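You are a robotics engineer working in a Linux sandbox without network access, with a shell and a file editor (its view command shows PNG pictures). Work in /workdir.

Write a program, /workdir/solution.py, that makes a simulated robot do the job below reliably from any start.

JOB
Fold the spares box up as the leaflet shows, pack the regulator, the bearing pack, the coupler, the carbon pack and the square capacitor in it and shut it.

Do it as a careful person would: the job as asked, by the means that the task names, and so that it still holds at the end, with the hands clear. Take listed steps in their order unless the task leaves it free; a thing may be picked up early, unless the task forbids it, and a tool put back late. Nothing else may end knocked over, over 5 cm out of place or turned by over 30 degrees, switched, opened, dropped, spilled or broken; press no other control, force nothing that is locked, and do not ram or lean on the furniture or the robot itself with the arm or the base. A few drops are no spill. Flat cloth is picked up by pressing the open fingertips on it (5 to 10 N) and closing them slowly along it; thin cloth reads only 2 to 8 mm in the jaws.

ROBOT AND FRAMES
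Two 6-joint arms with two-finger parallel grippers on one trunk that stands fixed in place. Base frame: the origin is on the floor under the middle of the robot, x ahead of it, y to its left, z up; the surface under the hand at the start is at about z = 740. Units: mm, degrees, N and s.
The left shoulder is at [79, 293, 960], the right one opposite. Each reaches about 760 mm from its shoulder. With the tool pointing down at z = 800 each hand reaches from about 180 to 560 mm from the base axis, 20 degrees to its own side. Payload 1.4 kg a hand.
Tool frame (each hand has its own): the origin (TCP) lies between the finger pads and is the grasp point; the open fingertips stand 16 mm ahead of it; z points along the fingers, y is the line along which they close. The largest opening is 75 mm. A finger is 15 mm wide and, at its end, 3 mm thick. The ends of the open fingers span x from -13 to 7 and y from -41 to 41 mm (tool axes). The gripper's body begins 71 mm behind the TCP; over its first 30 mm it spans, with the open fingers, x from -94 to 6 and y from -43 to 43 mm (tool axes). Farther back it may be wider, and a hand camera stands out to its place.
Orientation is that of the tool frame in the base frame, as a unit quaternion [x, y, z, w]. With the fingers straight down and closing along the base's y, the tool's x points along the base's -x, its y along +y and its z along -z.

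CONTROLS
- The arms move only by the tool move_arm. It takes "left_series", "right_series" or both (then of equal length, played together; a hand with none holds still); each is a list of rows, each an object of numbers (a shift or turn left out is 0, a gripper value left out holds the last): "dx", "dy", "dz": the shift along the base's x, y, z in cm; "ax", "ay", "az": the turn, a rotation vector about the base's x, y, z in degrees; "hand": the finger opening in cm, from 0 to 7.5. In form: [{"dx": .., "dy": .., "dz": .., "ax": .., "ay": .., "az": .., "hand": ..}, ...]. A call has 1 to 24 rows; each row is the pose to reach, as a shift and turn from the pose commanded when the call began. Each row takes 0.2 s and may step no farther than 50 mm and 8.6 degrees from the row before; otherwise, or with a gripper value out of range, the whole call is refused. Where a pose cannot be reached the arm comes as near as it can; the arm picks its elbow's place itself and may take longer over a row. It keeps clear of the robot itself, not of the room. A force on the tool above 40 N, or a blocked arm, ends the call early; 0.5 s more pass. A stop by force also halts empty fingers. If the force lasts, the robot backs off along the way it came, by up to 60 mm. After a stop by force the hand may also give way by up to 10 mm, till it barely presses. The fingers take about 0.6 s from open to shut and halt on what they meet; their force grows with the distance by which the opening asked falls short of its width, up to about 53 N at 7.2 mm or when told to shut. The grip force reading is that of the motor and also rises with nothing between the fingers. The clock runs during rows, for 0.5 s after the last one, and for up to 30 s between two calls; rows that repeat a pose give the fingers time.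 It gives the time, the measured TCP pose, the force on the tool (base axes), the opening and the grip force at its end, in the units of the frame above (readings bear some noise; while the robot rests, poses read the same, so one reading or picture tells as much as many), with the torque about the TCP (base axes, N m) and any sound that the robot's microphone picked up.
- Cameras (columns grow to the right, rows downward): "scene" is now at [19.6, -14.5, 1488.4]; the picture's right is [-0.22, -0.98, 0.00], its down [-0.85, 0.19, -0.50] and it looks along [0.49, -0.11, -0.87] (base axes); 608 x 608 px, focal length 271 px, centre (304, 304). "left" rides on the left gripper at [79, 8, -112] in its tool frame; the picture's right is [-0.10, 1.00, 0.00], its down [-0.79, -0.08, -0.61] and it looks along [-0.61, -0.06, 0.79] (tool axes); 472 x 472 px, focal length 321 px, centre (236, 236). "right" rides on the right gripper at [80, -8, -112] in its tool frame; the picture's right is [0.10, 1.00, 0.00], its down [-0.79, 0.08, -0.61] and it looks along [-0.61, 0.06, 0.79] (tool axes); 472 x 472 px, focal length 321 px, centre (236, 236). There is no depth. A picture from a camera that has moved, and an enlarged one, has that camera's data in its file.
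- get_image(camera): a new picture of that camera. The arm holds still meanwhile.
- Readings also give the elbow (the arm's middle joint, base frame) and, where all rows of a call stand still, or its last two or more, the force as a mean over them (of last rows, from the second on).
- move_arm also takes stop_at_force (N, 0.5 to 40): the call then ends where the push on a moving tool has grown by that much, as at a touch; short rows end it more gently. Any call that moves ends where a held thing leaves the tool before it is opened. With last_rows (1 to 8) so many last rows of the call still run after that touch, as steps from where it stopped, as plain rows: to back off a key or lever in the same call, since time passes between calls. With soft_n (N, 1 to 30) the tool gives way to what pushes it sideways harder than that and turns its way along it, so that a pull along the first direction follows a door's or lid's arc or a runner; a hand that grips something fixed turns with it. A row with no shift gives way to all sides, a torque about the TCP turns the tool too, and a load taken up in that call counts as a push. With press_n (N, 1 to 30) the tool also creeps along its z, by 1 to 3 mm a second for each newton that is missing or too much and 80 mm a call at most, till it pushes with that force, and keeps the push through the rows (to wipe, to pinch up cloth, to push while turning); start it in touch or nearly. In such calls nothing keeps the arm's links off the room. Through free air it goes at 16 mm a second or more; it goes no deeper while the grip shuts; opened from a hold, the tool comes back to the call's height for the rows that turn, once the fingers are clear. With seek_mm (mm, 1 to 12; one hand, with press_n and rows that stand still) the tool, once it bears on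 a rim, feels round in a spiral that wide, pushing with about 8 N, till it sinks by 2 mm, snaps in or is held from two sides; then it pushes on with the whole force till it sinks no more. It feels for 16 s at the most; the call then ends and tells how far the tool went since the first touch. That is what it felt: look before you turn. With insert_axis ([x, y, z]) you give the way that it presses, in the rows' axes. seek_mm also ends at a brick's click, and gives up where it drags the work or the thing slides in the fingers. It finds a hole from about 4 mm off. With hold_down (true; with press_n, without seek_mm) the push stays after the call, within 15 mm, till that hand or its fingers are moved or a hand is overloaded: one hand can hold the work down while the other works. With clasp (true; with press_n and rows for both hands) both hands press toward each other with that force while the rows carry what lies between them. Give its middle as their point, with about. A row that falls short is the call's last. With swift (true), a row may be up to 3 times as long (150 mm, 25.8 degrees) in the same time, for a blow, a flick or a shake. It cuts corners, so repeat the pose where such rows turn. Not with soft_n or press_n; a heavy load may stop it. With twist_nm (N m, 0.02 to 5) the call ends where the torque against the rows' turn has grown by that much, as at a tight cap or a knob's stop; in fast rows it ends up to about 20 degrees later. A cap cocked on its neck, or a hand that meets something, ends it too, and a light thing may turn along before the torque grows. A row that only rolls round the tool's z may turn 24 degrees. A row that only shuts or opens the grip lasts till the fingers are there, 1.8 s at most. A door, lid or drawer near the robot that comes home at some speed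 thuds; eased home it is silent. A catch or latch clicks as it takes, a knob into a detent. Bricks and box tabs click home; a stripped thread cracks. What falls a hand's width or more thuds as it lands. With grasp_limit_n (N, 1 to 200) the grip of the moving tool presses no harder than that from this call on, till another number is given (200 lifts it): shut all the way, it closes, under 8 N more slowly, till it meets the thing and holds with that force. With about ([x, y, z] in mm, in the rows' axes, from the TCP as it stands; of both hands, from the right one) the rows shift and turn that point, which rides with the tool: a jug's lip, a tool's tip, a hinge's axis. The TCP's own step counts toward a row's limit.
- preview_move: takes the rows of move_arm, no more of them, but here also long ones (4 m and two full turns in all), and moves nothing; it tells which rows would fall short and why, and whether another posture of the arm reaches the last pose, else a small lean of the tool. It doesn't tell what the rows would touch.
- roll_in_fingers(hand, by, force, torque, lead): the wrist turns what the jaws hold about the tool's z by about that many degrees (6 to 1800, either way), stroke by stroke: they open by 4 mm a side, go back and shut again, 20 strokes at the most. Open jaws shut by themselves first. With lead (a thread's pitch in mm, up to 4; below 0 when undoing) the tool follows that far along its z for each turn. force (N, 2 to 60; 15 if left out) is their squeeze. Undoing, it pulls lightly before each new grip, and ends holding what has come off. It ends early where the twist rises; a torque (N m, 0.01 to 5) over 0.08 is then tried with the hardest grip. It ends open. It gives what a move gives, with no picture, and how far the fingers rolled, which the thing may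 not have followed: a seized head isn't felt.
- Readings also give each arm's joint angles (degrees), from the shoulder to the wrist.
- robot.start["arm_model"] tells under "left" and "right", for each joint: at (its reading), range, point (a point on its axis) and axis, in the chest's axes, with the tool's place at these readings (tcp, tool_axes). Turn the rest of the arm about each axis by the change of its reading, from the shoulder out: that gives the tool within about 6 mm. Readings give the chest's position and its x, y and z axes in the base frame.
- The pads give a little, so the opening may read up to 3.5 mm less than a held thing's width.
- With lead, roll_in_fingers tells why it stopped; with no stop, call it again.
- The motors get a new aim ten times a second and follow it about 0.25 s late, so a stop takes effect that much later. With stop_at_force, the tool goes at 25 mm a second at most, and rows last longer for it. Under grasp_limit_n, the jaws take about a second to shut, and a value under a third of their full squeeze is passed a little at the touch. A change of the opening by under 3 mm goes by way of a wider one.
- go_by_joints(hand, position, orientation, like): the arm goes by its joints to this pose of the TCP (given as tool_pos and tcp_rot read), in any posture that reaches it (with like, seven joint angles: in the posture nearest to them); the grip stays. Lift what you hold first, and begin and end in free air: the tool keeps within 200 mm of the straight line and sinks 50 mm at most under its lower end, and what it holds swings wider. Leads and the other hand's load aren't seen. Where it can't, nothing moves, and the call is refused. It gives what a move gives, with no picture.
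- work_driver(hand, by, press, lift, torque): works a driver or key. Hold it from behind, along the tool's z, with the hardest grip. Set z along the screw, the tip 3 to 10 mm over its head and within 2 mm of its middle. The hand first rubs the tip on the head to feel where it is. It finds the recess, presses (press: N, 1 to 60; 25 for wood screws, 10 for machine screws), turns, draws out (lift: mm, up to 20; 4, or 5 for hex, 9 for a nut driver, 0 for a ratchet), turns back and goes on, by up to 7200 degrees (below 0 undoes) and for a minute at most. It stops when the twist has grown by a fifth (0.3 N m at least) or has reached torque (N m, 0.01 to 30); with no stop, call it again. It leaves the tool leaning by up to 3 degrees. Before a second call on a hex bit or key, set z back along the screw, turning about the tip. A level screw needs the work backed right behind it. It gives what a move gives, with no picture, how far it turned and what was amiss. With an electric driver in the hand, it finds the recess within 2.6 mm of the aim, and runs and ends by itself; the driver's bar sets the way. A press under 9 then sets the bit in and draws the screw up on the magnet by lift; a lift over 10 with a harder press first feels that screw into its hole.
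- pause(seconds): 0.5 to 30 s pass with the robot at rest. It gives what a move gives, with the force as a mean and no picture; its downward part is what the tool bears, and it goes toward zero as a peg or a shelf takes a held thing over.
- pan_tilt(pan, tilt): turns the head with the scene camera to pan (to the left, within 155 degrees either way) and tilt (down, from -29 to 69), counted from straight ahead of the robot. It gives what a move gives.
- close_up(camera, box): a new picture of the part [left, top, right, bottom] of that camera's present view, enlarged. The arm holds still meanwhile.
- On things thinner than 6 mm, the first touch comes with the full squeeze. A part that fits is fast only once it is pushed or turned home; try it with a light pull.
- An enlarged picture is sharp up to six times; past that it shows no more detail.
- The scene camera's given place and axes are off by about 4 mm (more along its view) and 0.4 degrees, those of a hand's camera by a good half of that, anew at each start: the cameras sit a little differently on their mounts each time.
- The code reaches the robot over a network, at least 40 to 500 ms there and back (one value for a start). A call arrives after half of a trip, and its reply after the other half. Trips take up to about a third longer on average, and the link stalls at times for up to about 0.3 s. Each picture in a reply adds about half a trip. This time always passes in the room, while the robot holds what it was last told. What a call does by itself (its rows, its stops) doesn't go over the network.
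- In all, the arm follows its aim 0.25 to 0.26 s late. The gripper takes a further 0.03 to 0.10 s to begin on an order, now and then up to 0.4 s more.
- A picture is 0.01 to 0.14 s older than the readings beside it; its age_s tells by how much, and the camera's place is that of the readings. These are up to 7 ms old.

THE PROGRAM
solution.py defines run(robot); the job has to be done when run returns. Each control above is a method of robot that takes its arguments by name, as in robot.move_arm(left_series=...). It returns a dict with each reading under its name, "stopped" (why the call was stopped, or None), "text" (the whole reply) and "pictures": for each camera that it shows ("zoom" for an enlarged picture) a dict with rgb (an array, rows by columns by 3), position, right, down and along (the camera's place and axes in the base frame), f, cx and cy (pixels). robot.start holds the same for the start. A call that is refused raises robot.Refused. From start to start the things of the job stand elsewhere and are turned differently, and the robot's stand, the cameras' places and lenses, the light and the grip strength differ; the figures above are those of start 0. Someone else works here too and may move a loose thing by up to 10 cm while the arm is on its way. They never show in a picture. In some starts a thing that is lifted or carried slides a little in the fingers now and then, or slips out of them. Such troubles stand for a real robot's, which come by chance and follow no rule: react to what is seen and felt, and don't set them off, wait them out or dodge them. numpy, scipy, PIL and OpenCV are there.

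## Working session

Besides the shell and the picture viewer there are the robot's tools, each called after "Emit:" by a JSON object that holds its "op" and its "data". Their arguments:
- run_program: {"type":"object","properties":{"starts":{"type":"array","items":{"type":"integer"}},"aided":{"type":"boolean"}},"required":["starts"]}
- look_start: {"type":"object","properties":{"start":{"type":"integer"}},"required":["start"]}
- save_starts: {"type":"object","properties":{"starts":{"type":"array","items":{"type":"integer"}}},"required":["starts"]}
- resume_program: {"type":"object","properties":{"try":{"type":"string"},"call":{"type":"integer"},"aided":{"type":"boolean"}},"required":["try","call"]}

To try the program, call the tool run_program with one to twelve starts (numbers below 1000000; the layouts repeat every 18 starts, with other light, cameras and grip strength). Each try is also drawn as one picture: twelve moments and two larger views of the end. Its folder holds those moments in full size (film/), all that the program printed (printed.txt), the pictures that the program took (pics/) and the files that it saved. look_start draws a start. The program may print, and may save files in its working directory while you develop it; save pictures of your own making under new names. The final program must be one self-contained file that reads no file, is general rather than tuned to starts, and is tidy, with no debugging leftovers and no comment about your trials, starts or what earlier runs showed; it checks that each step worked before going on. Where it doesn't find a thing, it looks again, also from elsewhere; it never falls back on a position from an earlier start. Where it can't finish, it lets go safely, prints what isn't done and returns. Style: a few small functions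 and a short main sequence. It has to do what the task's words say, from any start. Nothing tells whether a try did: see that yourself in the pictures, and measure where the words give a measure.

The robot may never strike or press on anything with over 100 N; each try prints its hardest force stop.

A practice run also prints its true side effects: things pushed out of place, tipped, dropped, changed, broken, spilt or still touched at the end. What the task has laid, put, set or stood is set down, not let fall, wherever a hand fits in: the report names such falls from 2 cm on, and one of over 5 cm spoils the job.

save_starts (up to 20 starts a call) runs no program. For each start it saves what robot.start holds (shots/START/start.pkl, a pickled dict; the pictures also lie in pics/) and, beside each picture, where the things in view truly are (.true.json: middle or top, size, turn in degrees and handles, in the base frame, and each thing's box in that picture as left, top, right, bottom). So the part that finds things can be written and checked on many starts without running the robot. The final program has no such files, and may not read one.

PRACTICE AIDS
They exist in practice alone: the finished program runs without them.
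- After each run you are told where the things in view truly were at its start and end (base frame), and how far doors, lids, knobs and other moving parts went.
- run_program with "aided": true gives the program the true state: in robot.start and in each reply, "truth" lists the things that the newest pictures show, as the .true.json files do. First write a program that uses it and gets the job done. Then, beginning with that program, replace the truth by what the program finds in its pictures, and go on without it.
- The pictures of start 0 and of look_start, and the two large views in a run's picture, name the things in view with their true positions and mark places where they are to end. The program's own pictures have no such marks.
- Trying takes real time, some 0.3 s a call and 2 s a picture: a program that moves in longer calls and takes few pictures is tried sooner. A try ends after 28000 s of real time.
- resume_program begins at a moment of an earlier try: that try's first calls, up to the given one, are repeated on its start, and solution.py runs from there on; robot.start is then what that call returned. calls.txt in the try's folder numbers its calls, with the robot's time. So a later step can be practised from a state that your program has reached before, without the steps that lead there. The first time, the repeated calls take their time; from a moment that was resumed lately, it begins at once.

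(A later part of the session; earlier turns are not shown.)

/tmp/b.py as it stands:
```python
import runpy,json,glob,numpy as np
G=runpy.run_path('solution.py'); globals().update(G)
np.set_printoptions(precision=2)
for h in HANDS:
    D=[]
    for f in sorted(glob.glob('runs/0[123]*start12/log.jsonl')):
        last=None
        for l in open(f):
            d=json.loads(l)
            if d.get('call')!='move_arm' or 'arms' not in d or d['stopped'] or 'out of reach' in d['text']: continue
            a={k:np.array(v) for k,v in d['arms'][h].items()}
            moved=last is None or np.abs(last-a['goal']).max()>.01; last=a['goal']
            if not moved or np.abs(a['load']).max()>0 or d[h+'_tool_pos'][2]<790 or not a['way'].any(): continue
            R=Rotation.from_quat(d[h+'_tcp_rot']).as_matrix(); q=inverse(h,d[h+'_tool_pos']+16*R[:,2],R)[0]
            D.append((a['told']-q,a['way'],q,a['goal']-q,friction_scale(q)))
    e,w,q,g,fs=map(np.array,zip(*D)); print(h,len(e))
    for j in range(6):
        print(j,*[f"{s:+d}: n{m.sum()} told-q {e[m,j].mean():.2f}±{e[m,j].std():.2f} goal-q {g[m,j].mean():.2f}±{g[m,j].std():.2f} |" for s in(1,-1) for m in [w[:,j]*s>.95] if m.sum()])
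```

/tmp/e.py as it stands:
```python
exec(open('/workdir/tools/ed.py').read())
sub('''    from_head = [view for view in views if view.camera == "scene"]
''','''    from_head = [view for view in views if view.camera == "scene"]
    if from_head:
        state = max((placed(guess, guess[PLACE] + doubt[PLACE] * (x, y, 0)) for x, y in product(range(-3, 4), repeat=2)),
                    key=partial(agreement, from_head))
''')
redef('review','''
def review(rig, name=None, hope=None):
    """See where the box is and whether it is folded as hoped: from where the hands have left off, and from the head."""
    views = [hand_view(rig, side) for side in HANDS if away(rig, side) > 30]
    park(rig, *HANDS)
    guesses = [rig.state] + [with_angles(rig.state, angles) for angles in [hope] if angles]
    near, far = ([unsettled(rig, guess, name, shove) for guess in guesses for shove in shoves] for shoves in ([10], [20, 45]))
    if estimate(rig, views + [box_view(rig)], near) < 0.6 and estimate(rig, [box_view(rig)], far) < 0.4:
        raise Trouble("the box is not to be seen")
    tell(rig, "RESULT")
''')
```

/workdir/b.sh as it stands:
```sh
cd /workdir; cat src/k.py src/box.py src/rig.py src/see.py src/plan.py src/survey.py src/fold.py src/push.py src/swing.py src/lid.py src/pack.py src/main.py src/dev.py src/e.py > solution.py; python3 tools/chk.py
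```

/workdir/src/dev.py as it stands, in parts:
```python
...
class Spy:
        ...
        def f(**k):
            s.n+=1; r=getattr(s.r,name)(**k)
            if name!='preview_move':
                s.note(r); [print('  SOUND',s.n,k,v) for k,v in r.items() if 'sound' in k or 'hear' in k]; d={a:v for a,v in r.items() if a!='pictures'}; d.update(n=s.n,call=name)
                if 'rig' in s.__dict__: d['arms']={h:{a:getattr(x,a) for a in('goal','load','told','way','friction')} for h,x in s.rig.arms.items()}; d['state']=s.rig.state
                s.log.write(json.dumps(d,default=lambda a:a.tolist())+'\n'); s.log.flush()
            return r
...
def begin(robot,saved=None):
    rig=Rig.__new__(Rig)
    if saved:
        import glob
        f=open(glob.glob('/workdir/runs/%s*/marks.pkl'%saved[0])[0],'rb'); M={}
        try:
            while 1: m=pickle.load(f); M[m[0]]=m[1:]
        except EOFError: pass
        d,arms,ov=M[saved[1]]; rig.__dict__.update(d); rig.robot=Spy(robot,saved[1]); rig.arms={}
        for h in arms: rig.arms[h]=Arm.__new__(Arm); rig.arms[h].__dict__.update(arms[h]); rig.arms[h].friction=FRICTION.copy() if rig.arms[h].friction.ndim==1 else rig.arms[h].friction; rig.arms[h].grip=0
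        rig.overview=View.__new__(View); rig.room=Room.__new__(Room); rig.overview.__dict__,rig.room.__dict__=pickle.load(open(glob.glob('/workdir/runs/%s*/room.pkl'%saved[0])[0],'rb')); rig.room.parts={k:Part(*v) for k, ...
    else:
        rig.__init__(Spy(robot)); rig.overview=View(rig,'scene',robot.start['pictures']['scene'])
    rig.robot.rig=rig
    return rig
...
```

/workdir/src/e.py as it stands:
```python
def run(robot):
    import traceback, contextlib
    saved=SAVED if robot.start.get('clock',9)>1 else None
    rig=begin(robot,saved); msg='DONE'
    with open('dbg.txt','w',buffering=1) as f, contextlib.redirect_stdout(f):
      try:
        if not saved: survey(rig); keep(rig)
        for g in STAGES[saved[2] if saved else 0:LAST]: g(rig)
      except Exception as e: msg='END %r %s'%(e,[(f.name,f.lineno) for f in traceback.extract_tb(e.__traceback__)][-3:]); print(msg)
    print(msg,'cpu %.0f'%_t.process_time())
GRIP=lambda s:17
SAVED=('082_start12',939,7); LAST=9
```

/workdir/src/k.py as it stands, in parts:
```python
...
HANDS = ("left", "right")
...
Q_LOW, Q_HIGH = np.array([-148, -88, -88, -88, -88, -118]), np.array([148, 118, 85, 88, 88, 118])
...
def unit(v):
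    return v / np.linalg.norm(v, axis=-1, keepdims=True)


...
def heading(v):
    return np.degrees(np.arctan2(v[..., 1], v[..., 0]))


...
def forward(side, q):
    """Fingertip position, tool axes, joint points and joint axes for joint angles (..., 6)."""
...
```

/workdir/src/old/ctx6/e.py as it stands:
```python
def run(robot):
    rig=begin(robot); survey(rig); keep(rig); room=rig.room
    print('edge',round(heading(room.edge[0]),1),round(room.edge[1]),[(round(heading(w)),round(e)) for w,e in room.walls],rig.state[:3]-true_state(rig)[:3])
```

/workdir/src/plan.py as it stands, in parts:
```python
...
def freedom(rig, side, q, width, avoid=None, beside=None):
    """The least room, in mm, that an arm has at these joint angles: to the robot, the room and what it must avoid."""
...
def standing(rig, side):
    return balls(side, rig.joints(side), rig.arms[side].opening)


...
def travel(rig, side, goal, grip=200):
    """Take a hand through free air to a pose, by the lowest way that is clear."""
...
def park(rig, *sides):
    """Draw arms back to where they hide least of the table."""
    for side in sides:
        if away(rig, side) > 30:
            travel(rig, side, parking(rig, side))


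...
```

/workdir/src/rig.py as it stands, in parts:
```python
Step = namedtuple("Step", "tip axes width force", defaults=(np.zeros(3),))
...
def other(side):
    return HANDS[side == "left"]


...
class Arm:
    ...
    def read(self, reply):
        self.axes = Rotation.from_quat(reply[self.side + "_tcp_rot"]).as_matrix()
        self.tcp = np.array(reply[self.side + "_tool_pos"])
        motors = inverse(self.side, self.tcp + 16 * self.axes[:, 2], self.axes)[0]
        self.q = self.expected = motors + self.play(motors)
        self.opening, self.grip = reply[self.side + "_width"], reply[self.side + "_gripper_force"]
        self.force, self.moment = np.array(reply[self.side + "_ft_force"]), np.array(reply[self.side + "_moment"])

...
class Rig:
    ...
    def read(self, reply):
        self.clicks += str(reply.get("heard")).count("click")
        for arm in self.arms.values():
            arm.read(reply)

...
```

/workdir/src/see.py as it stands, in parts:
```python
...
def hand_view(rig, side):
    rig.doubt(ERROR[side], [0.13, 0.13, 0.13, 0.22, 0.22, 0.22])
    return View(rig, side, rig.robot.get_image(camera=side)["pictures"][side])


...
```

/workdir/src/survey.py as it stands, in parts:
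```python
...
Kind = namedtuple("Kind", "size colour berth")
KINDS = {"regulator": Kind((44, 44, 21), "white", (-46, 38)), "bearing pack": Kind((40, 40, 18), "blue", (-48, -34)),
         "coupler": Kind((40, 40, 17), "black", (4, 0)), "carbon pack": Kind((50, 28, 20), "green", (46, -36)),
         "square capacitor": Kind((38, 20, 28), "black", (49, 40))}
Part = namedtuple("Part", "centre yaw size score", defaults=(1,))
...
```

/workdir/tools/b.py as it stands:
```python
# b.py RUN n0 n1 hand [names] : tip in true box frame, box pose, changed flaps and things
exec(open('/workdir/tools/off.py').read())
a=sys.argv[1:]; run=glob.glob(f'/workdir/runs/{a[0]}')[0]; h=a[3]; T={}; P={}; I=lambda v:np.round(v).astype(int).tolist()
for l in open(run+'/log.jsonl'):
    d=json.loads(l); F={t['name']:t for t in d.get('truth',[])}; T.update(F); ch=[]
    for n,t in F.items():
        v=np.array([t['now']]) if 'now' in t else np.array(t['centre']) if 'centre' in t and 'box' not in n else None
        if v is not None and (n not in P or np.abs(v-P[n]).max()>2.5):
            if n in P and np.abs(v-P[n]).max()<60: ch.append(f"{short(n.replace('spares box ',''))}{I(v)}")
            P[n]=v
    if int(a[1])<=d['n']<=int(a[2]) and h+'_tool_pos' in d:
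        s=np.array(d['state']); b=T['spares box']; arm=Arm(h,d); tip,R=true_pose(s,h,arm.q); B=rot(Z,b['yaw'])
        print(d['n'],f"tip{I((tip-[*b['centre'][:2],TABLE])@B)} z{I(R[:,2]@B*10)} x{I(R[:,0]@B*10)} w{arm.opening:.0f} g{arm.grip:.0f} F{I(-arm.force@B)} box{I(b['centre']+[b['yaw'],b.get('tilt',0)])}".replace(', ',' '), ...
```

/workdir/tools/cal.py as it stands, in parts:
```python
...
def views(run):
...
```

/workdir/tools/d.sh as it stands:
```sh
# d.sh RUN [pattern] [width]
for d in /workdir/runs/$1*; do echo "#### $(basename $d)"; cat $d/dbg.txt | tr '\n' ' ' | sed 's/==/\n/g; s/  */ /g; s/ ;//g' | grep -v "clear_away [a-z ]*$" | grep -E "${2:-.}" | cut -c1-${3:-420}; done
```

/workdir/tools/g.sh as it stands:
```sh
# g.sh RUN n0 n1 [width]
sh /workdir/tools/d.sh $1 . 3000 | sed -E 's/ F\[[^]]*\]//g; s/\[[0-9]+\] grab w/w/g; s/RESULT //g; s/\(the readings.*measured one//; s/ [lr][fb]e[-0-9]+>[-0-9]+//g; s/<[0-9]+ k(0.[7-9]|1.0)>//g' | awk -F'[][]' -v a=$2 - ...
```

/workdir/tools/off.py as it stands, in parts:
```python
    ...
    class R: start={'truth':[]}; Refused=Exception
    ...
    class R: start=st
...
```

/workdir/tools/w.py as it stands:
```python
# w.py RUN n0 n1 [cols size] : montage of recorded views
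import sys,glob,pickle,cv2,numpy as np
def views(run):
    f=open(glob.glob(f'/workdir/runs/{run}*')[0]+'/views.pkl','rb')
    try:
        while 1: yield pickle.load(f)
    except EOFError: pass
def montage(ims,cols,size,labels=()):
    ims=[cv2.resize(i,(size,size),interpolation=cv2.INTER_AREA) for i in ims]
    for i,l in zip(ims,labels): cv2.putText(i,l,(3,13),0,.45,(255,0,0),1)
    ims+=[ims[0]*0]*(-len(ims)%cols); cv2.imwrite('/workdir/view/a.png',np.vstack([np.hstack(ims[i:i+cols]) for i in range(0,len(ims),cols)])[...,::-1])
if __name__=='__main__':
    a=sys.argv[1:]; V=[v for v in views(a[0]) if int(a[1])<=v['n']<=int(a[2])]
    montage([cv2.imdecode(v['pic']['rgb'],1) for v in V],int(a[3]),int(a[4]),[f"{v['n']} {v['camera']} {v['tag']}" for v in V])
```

View /workdir/view/a.png

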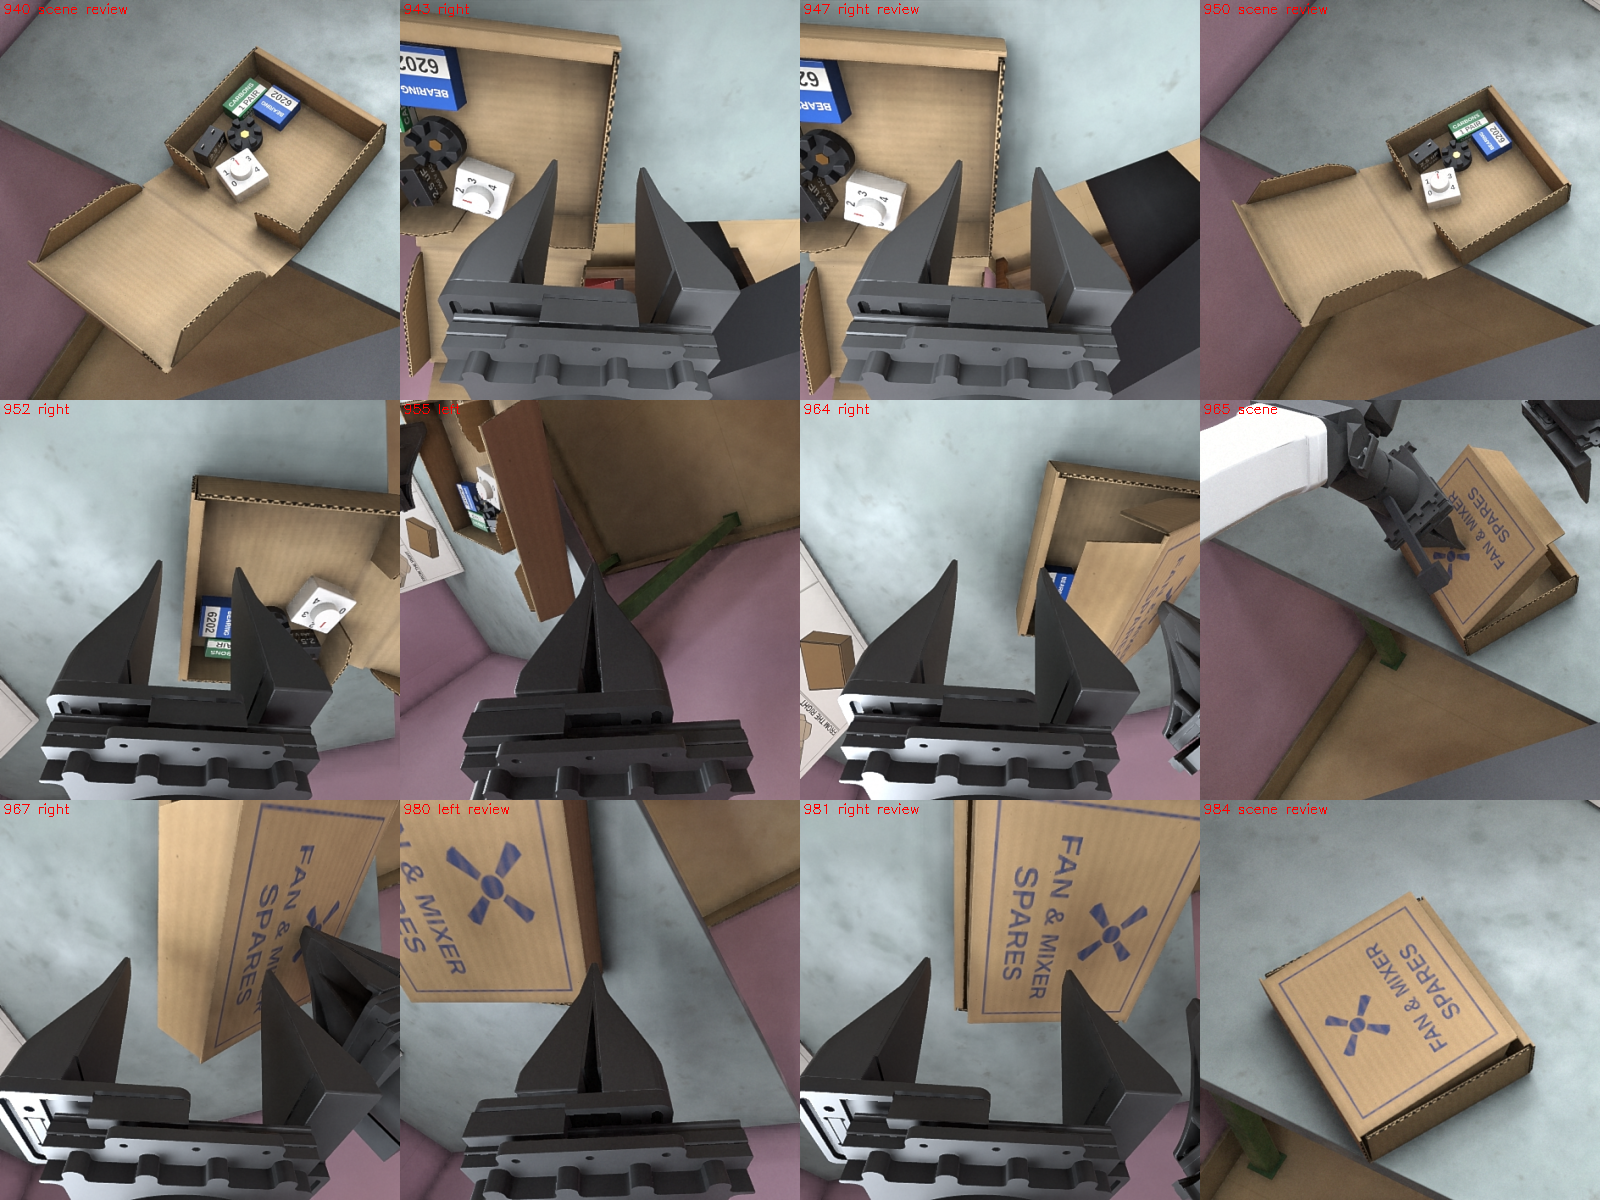

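```bash
cd /workdir; cat > tools/p.py <<'E'
# p.py RUN n0 n1 : parts in the box's frame whenever they change
import json,sys,glob,numpy as np
T={};last={}
for l in open(glob.glob('/workdir/runs/%s*'%sys.argv[1])[0]+'/log.jsonl'):
    d=json.loads(l)
    F={t['name']:t for t in d.get('truth',[])}; T.update(F)
    if not int(sys.argv[2])<=d['n']<=int(sys.argv[3]) or 'spares box' not in T: continue
    b=T['spares box']; a=np.radians(b['yaw']); R=np.array([[np.cos(a),np.sin(a)],[-np.sin(a),np.cos(a)]]); o=[]
    for k in('spares box','regulator','bearing pack','coupler','carbon pack','square capacitor'):
        if k not in F or 'spares box' not in F: continue
        t=F[k]; v=np.r_[R@(np.array(t['centre'][:2])-b['centre'][:2]),t['centre'][2]-740,(t['yaw']-b['yaw']+180)%360-180,t.get('tilt',0)] if t is not b else np.r_[b['centre'][:2],b['centre'][2]-740,b['yaw'],b.get('tilt',0)]
        if t is not b and np.abs(v[:2]).max()>150: v=np.r_[t['centre'][:2],t['centre'][2]-740,t['yaw'],t.get('tilt',0)]
        if k not in last or np.abs(v-last[k]).max()>3: last[k]=v; o.append(f"{k[:3]}{v.round().astype(int).tolist()}")
    if o: print(d['n'],d.get('clock'),d['call'][:4],' '.join(o).replace(', ',' '))
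E
python3 tools/p.py 082_start12 855 945
```

```text
855 1996.3 move spa[444 -65 1 45 0] reg[343 -226 16 -11 0] bea[592 174 9 11 0] cou[712 -67 10 134 0] car[555 98 10 -6 0] squ[629 18 17 -178 0]
856 1998.3 move reg[344 -240 102 -12 0]
857 2002.3 move reg[-59 42 106 -90 1]
858 2005.3 move reg[-51 41 19 -91 1]
868 2029.2 move bea[572 170 83 11 2]
869 2033.3 move bea[-46 -12 97 -91 1]
870 2036.2 move bea[-48 -28 12 -91 0]
881 2062.2 move cou[677 -99 62 133 2]
882 2067.1 move cou[322 -259 76 163 1]
883 2070.0 move cou[334 -219 11 164 1]
884 2073.2 move cou[348 -228 10 169 0]
894 2095.2 move cou[344 -233 98 167 1]
895 2098.8 move cou[-5 -2 102 138 1]
896 2101.8 move cou[2 -1 14 139 1]
905 2124.2 move car[555 94 10 -4 0]
906 2126.2 move car[536 99 84 -4 1]
907 2129.8 move car[48 -17 98 -89 0]
908 2132.8 move car[49 -32 13 -89 0]
917 2155.8 move squ[624 19 17 156 0]
918 2157.8 move squ[593 34 79 156 2]
919 2162.3 move spa[414 -91 1 41 0] reg[-47 41 19 -90 0] bea[-45 -30 12 -90 0] car[52 -31 13 -88 0] squ[-131 -6 78 79 2]
920 2165.2 move squ[-140 -42 17 79 0]
931 2192.3 move squ[-134 -43 17 79 0]
932 2194.3 move squ[-139 -54 103 78 0]
933 2199.9 move squ[5 18 121 -39 10]
934 2203.1 move squ[85 57 107 -86 1]
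935 2206.1 move spa[437 -72 67 41 47] reg[-11 41 105 -90 47] bea[-21 -29 106 -90 47] cou[13 1 72 129 47] car[48 -31 34 -89 47] squ[83 45 49 -85 7]
936 2209.5 move spa[425 -75 1 36 0] reg[12 48 19 -108 0] bea[37 -46 12 0 0] cou[43 6 13 105 0] car[72 -32 13 -92 0] squ[64 42 20 -81 0]
```

```bash
cd /workdir; cat tools/off.py | head -30; sed -i '/^SAVED/,$d' src/e.py; cat >> src/e.py <<'E'
SAVED=None; LAST=9
def peek(rig):
    rng=np.random.default_rng(0)
    for side in HANDS:
        q=rng.uniform(Q_LOW+6,Q_HIGH-6,(400000,6)); tip,R=forward(side,q)[:2]
        eye=tip+R@(80,0,-128); look=R@(-0.61,0,0.79); to=np.array([80,0,800])-eye
        ok=((unit(to)*look).sum(1)>0.9)&(eye[:,2]<875)&(tip[:,2]>790)&(np.linalg.norm(to,axis=1)>300)&(eye[:,0]>200)
        q=q[ok]; f=freedom(rig,side,q,np.full(len(q),75),None,standing(rig,other(side))); i=np.argmax(f); print(len(q),f[i],q[i])
        travel(rig,side,Step(*forward(side,q[i])[:2],75)); hand_view(rig,side); park(rig,side)
STAGES=[peek]
E
sh b.sh
```

```text
import glob,pickle,time,sys,os
exec(open('/workdir/solution.py').read())
OFFLINE=True; os.chdir('/tmp')
def load(run,n):
    class R: start={'truth':[]}; Refused=Exception
    return begin(R,(run,n))
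def room(s):
    st,r,state=pickle.load(open('/workdir/tools/rooms.pkl','rb'))[s]
    class R: start=st
    rig=Rig(R); rig.room=Room.__new__(Room); rig.room.__dict__=r; r['parts']={k:Part(*v) for k,v in r['parts'].items()}; rig.state[:17]=state[:17]; return rig
UV=lambda p:(int((p[0]+p[1])/2**.5),int((p[0]-p[1])/2**.5))
```

Emit:
{"op": "run_program", "data": {"starts": [1], "aided": true}}

```text
start 1: the program ran to its end; ended at 67 s after 36 calls; force stops 0; side effects: none; picture: runs/085_start1/film.png
truly, at the start (base frame, mm): spares box middle [404.0, 148.0, 741.0], turned -156.0 degrees; regulator middle [249.0, 387.0, 756.0], turned 84.0 degrees; spares box inside top [404.0, 147.0, 743.0], turned -156.0 degrees; bearing pack middle [390.0, 407.0, 749.0], turned 67.0 degrees; carbon pack middle [457.0, 584.0, 750.0], turned -24.0 degrees; square capacitor middle [427.0, 492.0, 757.0], turned -147.0 degrees; spares box inner wall middle [338.0, 294.0, 741.0], turned to 0.0 degrees (shut 90.0, open 0.0); spares box wall top middle [349.0, 270.0, 741.0], turned to -0.0 degrees (shut 90.0, open 0.0); spares box right back ear middle [342.0, 5.0, 741.0], turned to 0.0 degrees (shut 90.0, open 0.0); spares box right side middle [298.0, 101.0, 741.0], turned to 0.0 degrees (shut 90.0, open 0.0); spares box front wall middle [360.0, 245.0, 741.0], turned to -0.0 degrees (shut 90.0, open 0.0); spares box left front ear middle [465.0, 293.0, 741.0], turned to -0.0 degrees (shut 90.0, open 0.0); spares box right front ear middle [254.0, 199.0, 741.0], turned to -0.0 degrees (shut 90.0, open 0.0); spares box right lid wing middle [393.0, -86.0, 741.0], turned to 0.0 degrees (shut 90.0, open 0.0); spares box back wall middle [447.0, 52.0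, 741.0], turned to -0.0 degrees (shut 90.0, open 0.0); spares box lid middle [488.0, -40.0, 741.0], turned to 0.0 degrees (shut 90.0, open 0.0)
truly, at the end (base frame, mm): spares box middle [404.0, 148.0, 741.0], turned -156.0 degrees; regulator middle [249.0, 387.0, 756.0], turned 84.0 degrees; spares box inside top [404.0, 147.0, 743.0], turned -156.0 degrees; bearing pack middle [390.0, 407.0, 749.0], turned 67.0 degrees; coupler middle [367.0, 589.0, 750.0], turned -158.0 degrees; carbon pack middle [457.0, 584.0, 750.0], turned -24.0 degrees; square capacitor middle [427.0, 492.0, 757.0], turned -147.0 degrees; yellow pole coil middle [507.0, -264.0, 755.0], turned -95.0 degrees; blue pole coil middle [507.0, -342.0, 755.0], turned -84.0 degrees; spares box inner wall middle [338.0, 294.0, 741.0], turned to 0.0 degrees (shut 90.0, open 0.0); spares box right lid wing middle [393.0, -86.0, 741.0], turned to 0.0 degrees (shut 90.0, open 0.0)
truly, parts that move: spares box inner wall turns from 90 (shut) to 0 (open) degrees: 0 at the start, 0 to 0 on the way, 0 at the end; spares box wall top turns from 90 (shut) to 0 (open) degrees: -0 at the start, -0 to -0 on the way, -0 at the end; spares box right back ear turns from 90 (shut) to 0 (open) degrees: 0 at the start, 0 to 0 on the way, 0 at the end; spares box right side turns from 90 (shut) to 0 (open) degrees: 0 at the start, 0 to 0 on the way, 0 at the end; spares box front wall turns from 90 (shut) to 0 (open) degrees: -0 at the start, -0 to -0 on the way, -0 at the end; spares box left front ear turns from 90 (shut) to 0 (open) degrees: -0 at the start, -0 to -0 on the way, -0 at the end; spares box right front ear turns from 90 (shut) to 0 (open) degrees: -0 at the start, -0 to -0 on the way, -0 at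 the end; spares box right lid wing turns from 90 (shut) to 0 (open) degrees: 0 at the start, 0 to 0 on the way, 0 at the end
DONE cpu 14
```

```bash
cd /workdir; tail -3 runs/085_start1/dbg.txt | cut -c1-400; python3 tools/w.py 085_start1 24 40 2 700
```

```text
squ 0.84 [ 2 -2 -1]; car 0.73 [ 2 -2  0]; cou 0.69 [  2   0 -22]; bea 0.80 [ 2 -3  1]; reg 0.67 [ 0 -2  0]; 93 92.85328873922771 [-22.1  27.4  17.7  57.6  40.3 105. ]
105 104.01284115807627 [  28.1   39.1    4.5   62.1  -34.2 -103.6]
```

View /workdir/view/a.png

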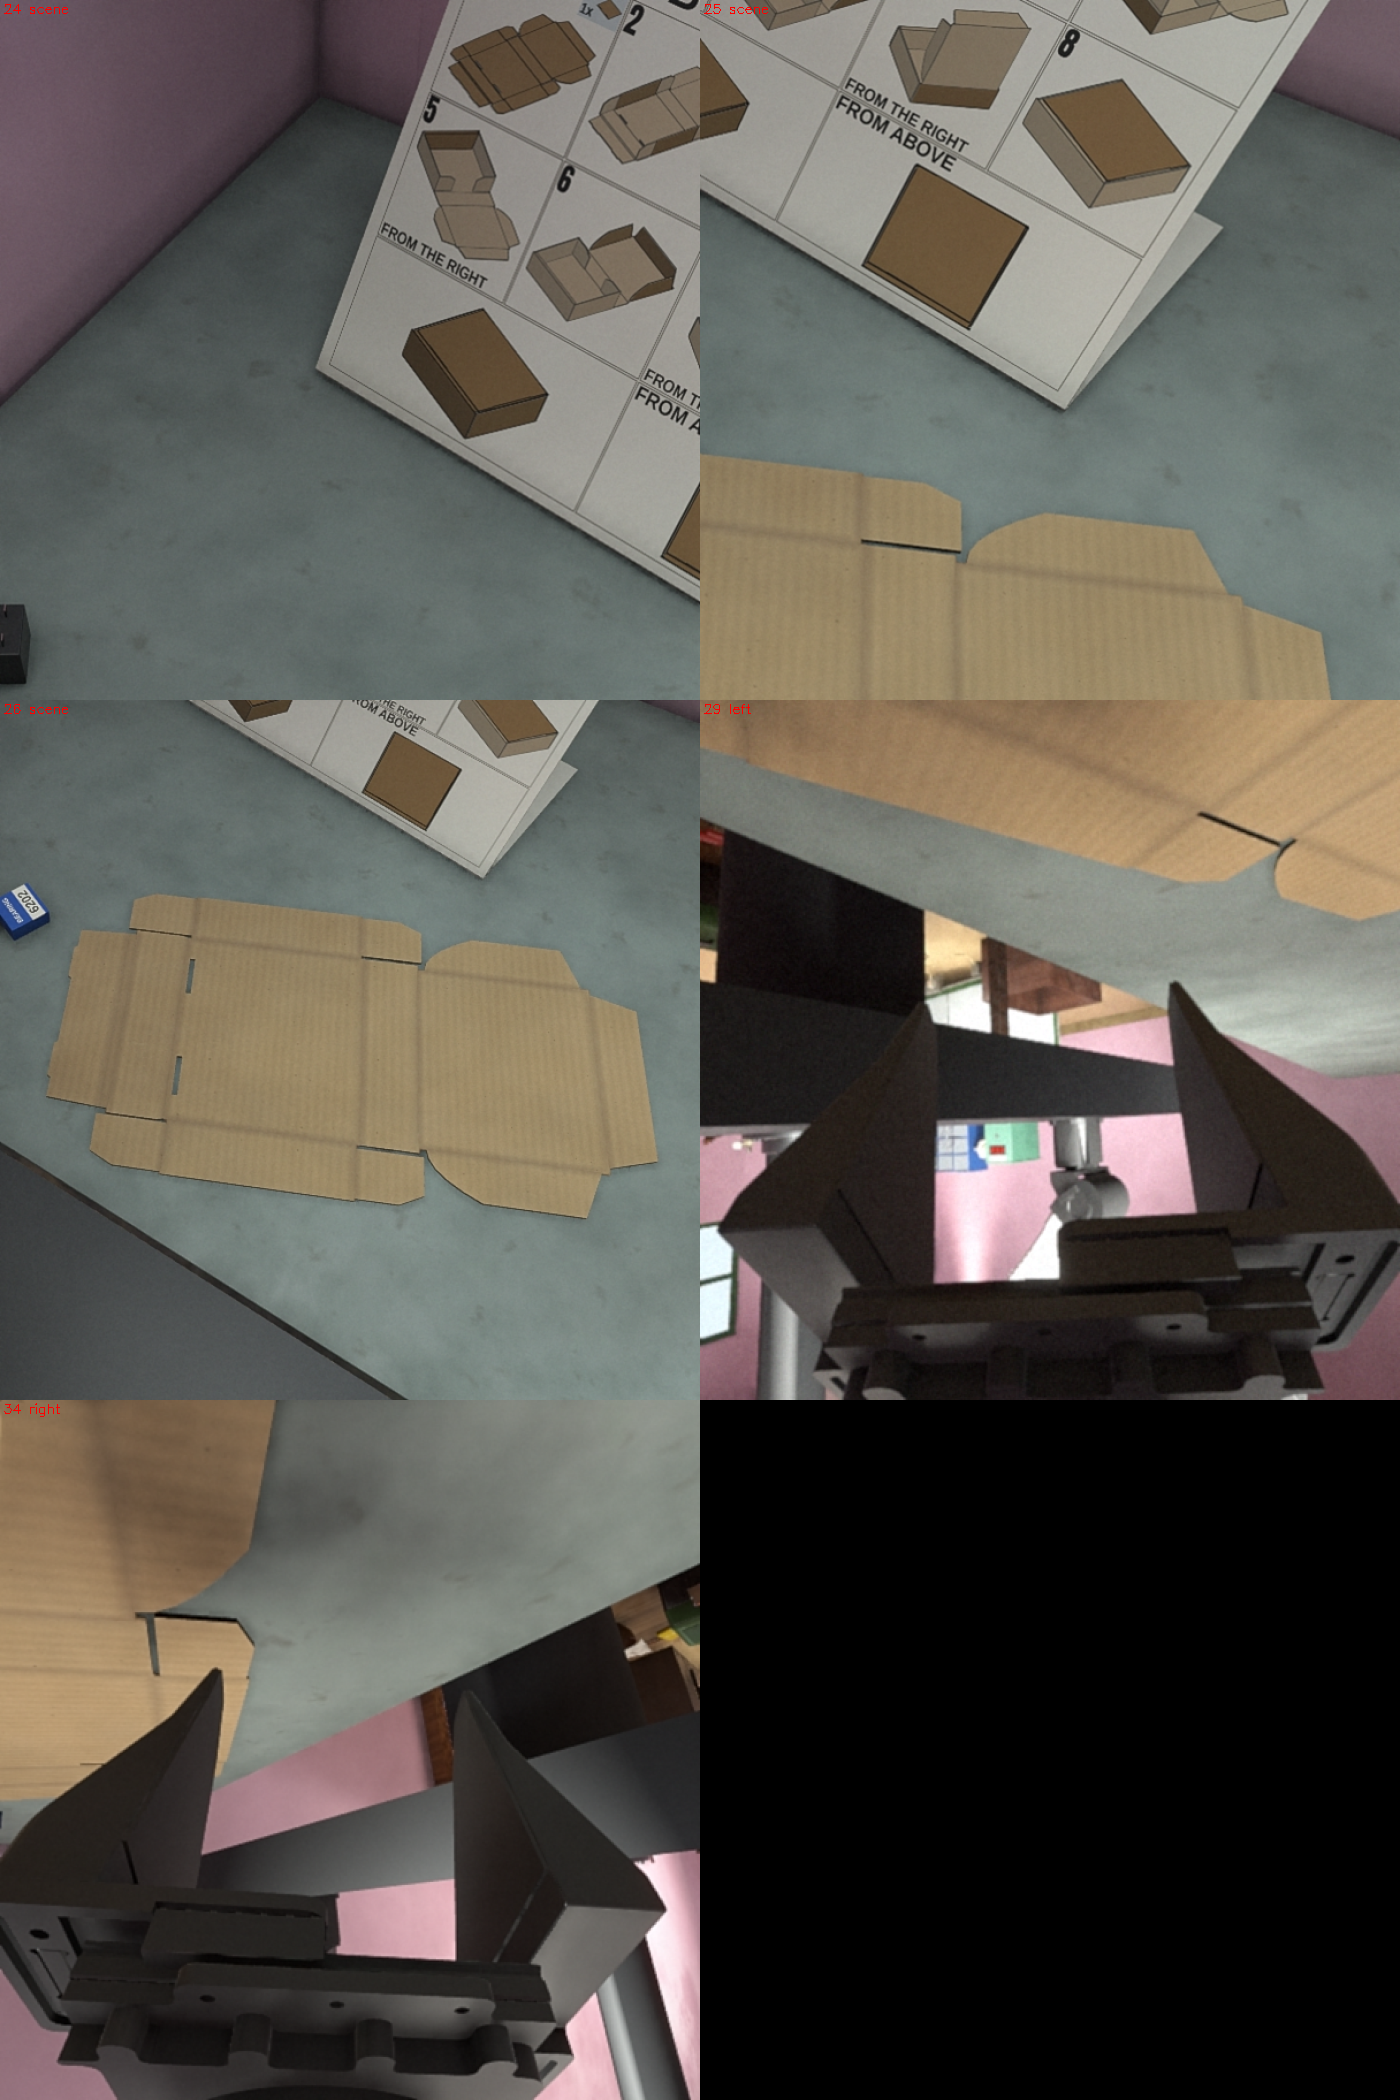

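```bash
cd /workdir; cat > /tmp/tri.py <<'E'
exec(open('/workdir/tools/off.py').read())
sys.path.insert(0,'/workdir/tools'); from w import views
V={v['n']:v for v in views('085_start1')}
for n,px in ((29,[(20,980),(224,930),(224,1000),(100,993),(30,1135),(400,1056),(400,1115)]),(34,[(443,330),(450,380),(610,235),(640,335),(300,415),(300,500),(670,325),(670,430)])):
    p=V[n]['pic']; A=np.array([p['right'],p['down'],p['along']]).T; e=np.array(p['position']); print(n,e)
    for u,v in px:
        r=A@[(u*472/700-p['cx'])/p['f'],(v*472/700-p['cy'])/p['f'],1]; h=r[:2]/np.linalg.norm(r[:2])
        print((u,v),'miss axis %.0f'%(e[0]*h[1]-e[1]*h[0]),'head %.0f'%heading(h),[ (x,(e+r*(x-e[0])/r[0])[1:].round()) for x in (156,80,-70)])
E
python3 /tmp/tri.py; for r in 083_start0 083_start5 083_start7; do grep -n "tilt" runs/$r/dbg.txt | sed -E 's/.*(\[[0-9]+\] [A-Za-z]+) .*(box \[[^]]*\] tilt[0-9]+)/\1 \2/' | cut -c1-100 | tail -8; echo; done
```

```text
29 [404.5 216.5 866.5]
(20, 980) miss axis 47 head -158 [(156, array([ 115., 1089.])), (80, array([  84., 1157.])), (-70, array([  22., 1291.]))]
(224, 930) miss axis -92 head -140 [(156, array([  10., 1143.])), (80, array([ -53., 1228.])), (-70, array([-177., 1395.]))]
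(224, 1000) miss axis -94 head -140 [(156, array([   8., 1177.])), (80, array([ -55., 1272.])), (-70, array([-181., 1460.]))]
(100, 993) miss axis -5 head -151 [(156, array([  80., 1120.])), (80, array([  39., 1197.])), (-70, array([ -44., 1350.]))]
(30, 1135) miss axis 32 head -156 [(156, array([ 105., 1148.])), (80, array([  71., 1234.])), (-70, array([   4., 1404.]))]
(400, 1056) miss axis -223 head -123 [(156, array([-169., 1350.])), (80, array([-287., 1498.])), (-70, array([-520., 1790.]))]
(400, 1115) miss axis -222 head -123 [(156, array([-169., 1386.])), (80, array([-286., 1545.])), (-70, array([-519., 1859.]))]
34 [ 437.9 -173.2  851.4]
(443, 330) miss axis 96 head 147 [(156, array([ 12., 755.])), (80, array([ 62., 729.])), (-70, array([161., 677.]))]
(450, 380) miss axis 95 head 147 [(156, array([ 12., 792.])), (80, array([ 62., 776.])), (-70, array([160., 744.]))]
(610, 235) miss axis -67 head 167 [(156, array([-106.,  731.])), (80, array([-88., 698.])), (-70, array([-52., 634.]))]
(640, 335) miss axis -72 head 167 [(156, array([-109.,  791.])), (80, array([-92., 774.])), (-70, array([-57., 742.]))]
(300, 415) miss axis 235 head 128 [(156, array([182., 793.])), (80, array([278., 777.])), (-70, array([467., 746.]))]
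(300, 500) miss axis 238 head 128 [(156, array([188., 870.])), (80, array([285., 874.])), (-70, array([477., 884.]))]
(670, 325) miss axis -94 head 170 [(156, array([-123.,  789.])), (80, array([-110.,  772.])), (-70, array([-83., 739.]))]
(670, 430) miss axis -77 head 168 [(156, array([-112.,  841.])), (80, array([-96., 838.])), (-70, array([-63., 833.]))]
[631] RESULT box [555, -10, 77] tilt9 
[635] grab box [555, 0, 78] tilt12 l=-3
[636] grab box [556, 13, 79] tilt14 
[637] grab box [557, 21, 79] tilt17 
[638] grab box [559, 23, 78] tilt18 
[639] grab box [561, 23, 77] tilt19 
[640] grab box [562, 22, 76] tilt17 
[645] RESULT box [565, 23, 75] tilt10 

[664] RESULT box [341, -282, 35] tilt3 bw=18
[668] grab box [340, -282, 35] tilt8 bw=19
[669] grab box [336, -288, 37] tilt10 bw=20
[670] grab box [333, -290, 38] tilt12 
[671] grab box [332, -291, 40] tilt15 
[672] grab box [332, -292, 41] tilt15 
[673] grab box [331, -292, 42] tilt19 bw=21 l=-1 rlw=-1
[677] RESULT box [332, -297, 44] tilt6 l=-2

[701] grab box [547, -89, 45] tilt19 lf=47
[702] grab box [550, -92, 45] tilt20 bw=20 lf=81
[747] grab box [472, -104, 76] tilt6 lf=41 rlw=4
[749] grab box [471, -113, 76] tilt18 l=-3 lf=40
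[750] grab box [473, -121, 78] tilt11 bw=19 lf=39 rlw=1
[751] grab box [472, -128, 78] tilt14 
[752] grab box [475, -139, 80] tilt11 l=-2 rlw=-0
[753] grab box [475, -139, 80] tilt11 
```

```bash
cd /workdir; sh tools/g.sh 083_start2 830 1200 520; echo; sh tools/g.sh 083_start1 700 1200 420
```

```text
 [841] squeeze lid flap plan r20 pe=120 al=-12 fl=180 sk=0 74/40 74/40 62/41 58/40 57/47 52/54 49/63 49/67 43/70 40/74 34/73 30/70 [863] box [229, -38, -132] llw=94 rbe=90 
 [863] squeeze lid flap plan r20 pe=120 al=12 fl=180 sk=0 75/40 75/40 58/46 58/46 57/51 54/59 50/70 49/74 43/80 40/88 33/98 27/108 [885] box [222, -32, -132] lf=64 [895] box [326, -39, -165] plan r9 le=22 sp=8 tu=270 tw=0 go=0 | l6 le=22 sp=8 tu=90 tw=0 go=0 | r20 le=22 sp=8 tu=270 tw=0 go=0 | r8 le=22 sp=8 tu=270 tw=0 go=0 | l9 le=22 sp=8 tu=180 tw=0 go=0 
 [895] pack regulator [896] box [326, -39, -165] plan l20 le=12 sp=30 tu=270 tw=0 | l9 le=12 sp=8 ti=0 tu=180 tw=0 go=0 hand reg 0.55 [-6 -2 0]; hand reg 0.20 [-41 46 20]; hand reg 0.56 [-6 -2 -4]; hand reg 0.19 [-42 46 20]; w44 w44 w44 hand reg 0.75 [1 1 2]; 
 [909] pack bearing pack [910] box [326, -39, -165] plan r20 le=22 sp=30 tu=180 tw=0 | r8 le=22 sp=8 ti=0 tu=270 tw=0 go=0 hand bea 0.67 [-3 -4 1]; hand bea 0.64 [-4 -4 1]; w40 w40 w40 hand bea 0.73 [-4 5 2]; 
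 [924] pack coupler [925] box [326, -39, -165] plan r7 le=30 sp=30 tu=10 tw=0 | r9 le=30 sp=8 ti=0 tu=270 tw=0 go=0 the right arm was stopped: stopped in row 23 (right hand): the force on the tool passed its limit at 40 N  cou 0.73 [ -1 0 -12]; 
 [931] pack coupler [932] box [326, -39, -165] plan r20 le=36 sp=30 tu=0 tw=0 | r8 le=36 sp=8 ti=0 tu=270 tw=0 go=0 hand cou 0.65 [ 1 -2 -12]; hand cou 0.61 [ 2 -2 -12]; w38 w38 w38 hand cou 0.63 [ -4 7 -26]; hand cou 0.20 [ 46 28 -26]; 
 [946] pack carbon pack [947] box [326, -39, -165] plan r7 le=36 sp=30 tu=270 tw=0 | r6 le=36 sp=8 ti=0 tu=270 tw=0 go=0 hand car 0.76 [-3 0 0]; hand car 0.76 [-2 0 0]; w49 w49 w49 hand car 0.73 [-5 8 -1]; 
 [961] pack square capacitor [962] box [318, -40, -164] bw=5 plan r15 le=43 sp=30 tu=270 tw=32 ti=0 sh=5 | r20 le=43 sp=8 ti=0 tu=240 go=3 hand squ 0.77 [0 0 0]; hand squ 0.65 [2 0 0]; hand squ 0.78 [0 0 0]; hand squ 0.68 [2 0 8]; w42 w42 w42 hand squ 0.82 [-2 5 -1]; hand squ 0.65 [-1 8 3]; 
 [976] pack square capacitor [977] box [318, -40, -164] plan l18 le=22 sp=30 tu=180 tw=0 | l9 le=22 sp=8 ti=0 tu=90 tw=0 go=0 hand squ 0.70 [-5 0 -1]; hand squ 0.72 [-3 -2 -1]; w8 the square capacitor is not in the jaws squ 0.81 [-3 0 4]; 
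 [990] pack square capacitor [991] box [318, -40, -164] plan r15 le=36 sp=30 tu=270 tw=0 | r9 le=36 sp=8 ti=0 tu=270 tw=0 go=0 hand squ 0.76 [-3 -1 0]; hand squ 0.79 [-1 1 0]; hand squ 0.78 [0 2 0]; w37 w37 w37 hand squ 0.49 [ 28 35 -37]; 
 [1005] shut lid plan r-25 al=-40 fl=180 sk=-30 lid: there is no room for the hands [1006] box [313, -43, -166] END Trouble('the lid does not stay folded') [('run', 1924), ('shut_lid', 1841), ('fold', 1758)] 

 [708] pack regulator [709] box [432, 131, 155] plan l-2 le=0 sp=30 tu=0 tw=0 | l4 le=0 sp=8 ti=0 tu=270 tw=0 go=0 hand reg 0.78 [2 2 0]; hand reg 0.78 [0 2 0]; w44 w44 w44 hand reg 0.76 [ 4 0 -1]; 
 [721] pack bearing pack [722] box [432, 129, 154] bw=24 plan l20 le=22 sp=30 tu=0 tw=0 | l9 le=22 sp=8 ti=0 tu=90 tw=0 go=0 hand bea 0.83 [3 3 1]; hand bea 0.81 [ 2 1 -3]; w41 w41 w39 hand bea 0.80 [ 1 -5 -2]; 
 [736] pack coupler [737] box [434, 131, 154] plan l10 le=43 sp=30 tu=90 tw=0 ti=0 sh=10 | l20 le=43 sp=8 ti=0 tu=120 go=5 hand cou 0.61 [ 0 8 -22]; hand cou 0.55 [ 0 18 -22]; hand cou 0.59 [ 2 8 -22]; hand cou 0.40 [ 2 20 -22]; w38 w38 w38 hand cou 0.64 [ 1 5 -37]; 
 [751] pack coupler [752] box [434, 131, 154] plan l14 le=12 sp=30 tu=270 tw=0 | l11 le=12 sp=8 ti=0 tu=180 tw=0 go=0 hand cou 0.62 [ 5 2 -37]; hand cou 0.63 [ 5 2 -37]; w36 w36 w36 hand cou 0.68 [ 8 -5 -7]; 
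 [765] pack carbon pack [766] box [434, 126, 154] plan l13 le=43 sp=30 tu=270 tw=24 ti=0 sh=10 | l20 le=43 sp=8 ti=0 tu=120 go=6 hand car 0.63 [ 2 12 -4]; hand car 0.58 [ 2 12 -4]; hand car 0.68 [ 4 9 -4]; hand car 0.63 [ 4 9 -4]; hand car 0.64 [ 0 14 0]; hand car 0.59 [ 0 14 -4]; hand car 0.69 [2 6 0]; hand car 0.64 [ 2 13 0]; hand car 0.60 [ 0 14 -4]; the carbon pack has moved car 0.71 [ 3 -4 0]; 
 [782] pack carbon pack [783] box [434, 126, 154] plan l14 le=43 sp=30 tu=270 tw=24 ti=0 sh=10 | l20 le=43 sp=8 ti=0 tu=120 go=6 hand car 0.64 [ 2 12 0]; hand car 0.59 [ 1 12 -4]; hand car 0.71 [3 8 0]; hand car 0.69 [3 8 0]; w0 the carbon pack is not in the jaws car 0.60 [ 4 -1 1]; 
 [795] pack carbon pack [796] box [434, 126, 154] plan l-8 le=55 sp=30 tu=90 tw=8 ti=0 sh=10 | l-2 le=55 sp=8 ti=0 tu=105 go=3 hand car 0.49 [-2 19 -7]; hand car 0.27 [10 24 3]; hand car 0.45 [ 0 12 5]; hand car 0.28 [-8 13 -7]; hand car 0.27 [12 20 3]; hand car 0.50 [-4 18 -3]; hand car 0.38 [-6 17 1]; hand car 0.28 [12 17 1]; hand car 0.37 [ 2 9 17]; hand car 0.28 [-6 16 -3]; hand car 0.28 [14 22 -1]; the carbon pa
 [810] pack carbon pack [811] box [434, 126, 154] plan l-7 le=55 sp=30 tu=90 tw=8 ti=0 sh=10 | l-2 le=55 sp=8 ti=0 tu=120 go=9 hand car 0.29 [-14 25 7]; hand car 0.24 [12 23 11]; the carbon pack is not under the hand car 0.60 [ 4 -1 1]; 
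 [819] pack carbon pack [820] box [434, 126, 154] plan l-8 le=55 sp=30 tu=90 tw=8 ti=0 sh=10 | l-2 le=55 sp=8 ti=0 tu=90 go=10 hand car 0.49 [ 0 18 -3]; hand car 0.31 [-18 24 15]; hand car 0.26 [10 21 3]; hand car 0.36 [ 2 10 1]; hand car 0.36 [ 4 12 -3]; hand car 0.30 [-18 25 11]; hand car 0.27 [ 8 25 3]; the carbon pack is not under the hand car 0.60 [ 4 -1 1]; 
 [832] pack carbon pack [833] box [434, 126, 154] plan l-8 le=55 sp=30 tu=90 tw=8 ti=0 sh=10 | l-2 le=55 sp=8 ti=0 tu=75 go=10 hand car 0.31 [-16 24 11]; hand car 0.28 [12 23 15]; the carbon pack is not under the hand car 0.60 [ 4 -2 1]; END Trouble('the carbon pack could not be moved') [('run', 1924), ('pack_parts', 1836), ('handle', 1785)] 
```

```bash
cd /workdir; cat tools/j.py | head -20; python3 tools/j.py 083_start2 924 928 right; python3 tools/b.py 083_start2 945 962 right; cat tools/rm.py | head -20; python3 tools/rm.py 083_start1 795
```

```text
# j.py RUN n0 n1 hand : joints and stop texts
import sys,json,glob,re
a=sys.argv[1:]
for l in open(glob.glob(f'/workdir/runs/{a[0]}/log.jsonl')[0]):
    d=json.loads(l); h=a[3]
    if int(a[1])<=d['n']<=int(a[2]) and h+'_tool_pos' in d:
        I=lambda v:[int(x) for x in v]
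        print(d['n'],d['call'][:4],I(d[h+'_tool_pos']),I(d[h+'_joint angles']),'told',I(d['arms'][h]['told']),(d.get('stopped') or '')[:80],*re.findall(r'as the arm can.{0,110}',d['text']))
924 move [208, -457, 1126] [-46, -46, 0, 114, 53, 90, 2] told [-46, -46, 25, 54, 1, 3] 
926 move [622, -236, 931] [6, 44, 0, 59, 39, 92, 4] told [12, 57, -36, 35, 2, 5] stopped in row 23 (right hand): the force on the tool passed its limit at 40 N (
927 move [212, -462, 1128] [-48, -43, 0, 112, 54, 87, 1] told [-46, -44, 25, 51, 0, 1] 
945 tip[166 382 354] z[-5 6 -6] x[5 -4 -8] w50 g0 F[0 -1 5] box[326 -39 741 -165 0] 
946 tip[215 385 375] z[-4 7 -6] x[3 -5 -8] w50 g0 F[0 -2 4] box[326 -39 741 -165 0] 
948 tip[-241 18 130] z[-5 -3 -8] x[7 3 -6] w75 g0 F[-16 -3 2] box[326 -39 741 -165 0] 
949 tip[-238 -40 95] z[-5 -3 -8] x[7 4 -6] w75 g0 F[-15 -6 -1] box[326 -39 741 -165 0] 
951 tip[-241 -39 93] z[-5 -3 -8] x[7 4 -6] w75 g0 F[-16 -5 0] box[326 -39 741 -165 0] 
953 tip[-260 -49 6] z[-5 -3 -8] x[7 4 -6] w75 g0 F[-17 -7 -2] box[326 -39 741 -165 0] 
954 tip[-263 -51 9] z[-5 -3 -8] x[7 4 -6] w49 g21 F[-10 -4 -2] box[326 -39 741 -165 0] 
955 tip[-241 -36 91] z[-5 -3 -8] x[7 4 -6] w49 g21 F[15 7 1] box[326 -39 741 -165 0] 
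956 tip[55 -11 96] z[0 -6 -8] x[0 8 -6] w49 g21 F[7 1 1] box[326 -39 741 -165 0] 
957 tip[56 -36 13] z[0 -6 -8] x[0 8 -6] w49 g20 F[2 -2 -5] box[325 -39 741 -165 0] 
958 tip[42 -14 98] z[0 -6 -8] x[0 8 -6] w61 g0 F[-1 2 5] box[318 -40 741 -164 0] r[371, -65, 759] bp[353, 0, 752] c[311, -54, 753] cp[267, -20, 753] 
960 tip[162 378 354] z[-5 6 -6] x[5 -4 -8] w61 g0 F[1 0 5] box[318 -40 741 -164 0] 
961 tip[211 383 376] z[-4 7 -6] x[3 -5 -8] w61 g0 F[1 -1 3] box[318 -40 741 -164 0] 
# rm.py RUN.. : room map
exec(open('/workdir/tools/off.py').read())
ims=[]
for run in sys.argv[1:]:
    ov=View.__new__(View); r=Room.__new__(Room); ov.__dict__,r.__dict__=pickle.load(open(glob.glob(f'/workdir/runs/{run}*/room.pkl')[0],'rb'))
    im=sample(ov.smooth,ov.project(np.zeros(35),MAP),0).astype(np.uint8); im2=im.copy()
    im2[r.bare]=im2[r.bare]*.7+(0,70,0); im2[r.clear<0]=im2[r.clear<0]*.5+(120,0,0); im2[~r.known]=im2[~r.known]*.5+(0,0,100); im2[(r.off_walls(MAP)<0)|(r.inside_edge(MAP)<0)]//=2
    ims.append(np.hstack([im[::-1,::-1],im2[::-1,::-1]]))
cv2.imwrite('/workdir/view/a.png',np.vstack(ims)[...,::-1])Traceback (most recent call last):
  File "/workdir/tools/rm.py", line 5, in <module>
    ov=View.__new__(View); r=Room.__new__(Room); ov.__dict__,r.__dict__=pickle.load(open(glob.glob(f'/workdir/runs/{run}*/room.pkl')[0],'rb'))
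                                                                                         ~~~~~~~~~~~~~~~~~~~~~~~~~~~~~~~~~~~~~~~~~~~^^^
IndexError: list index out of range
```

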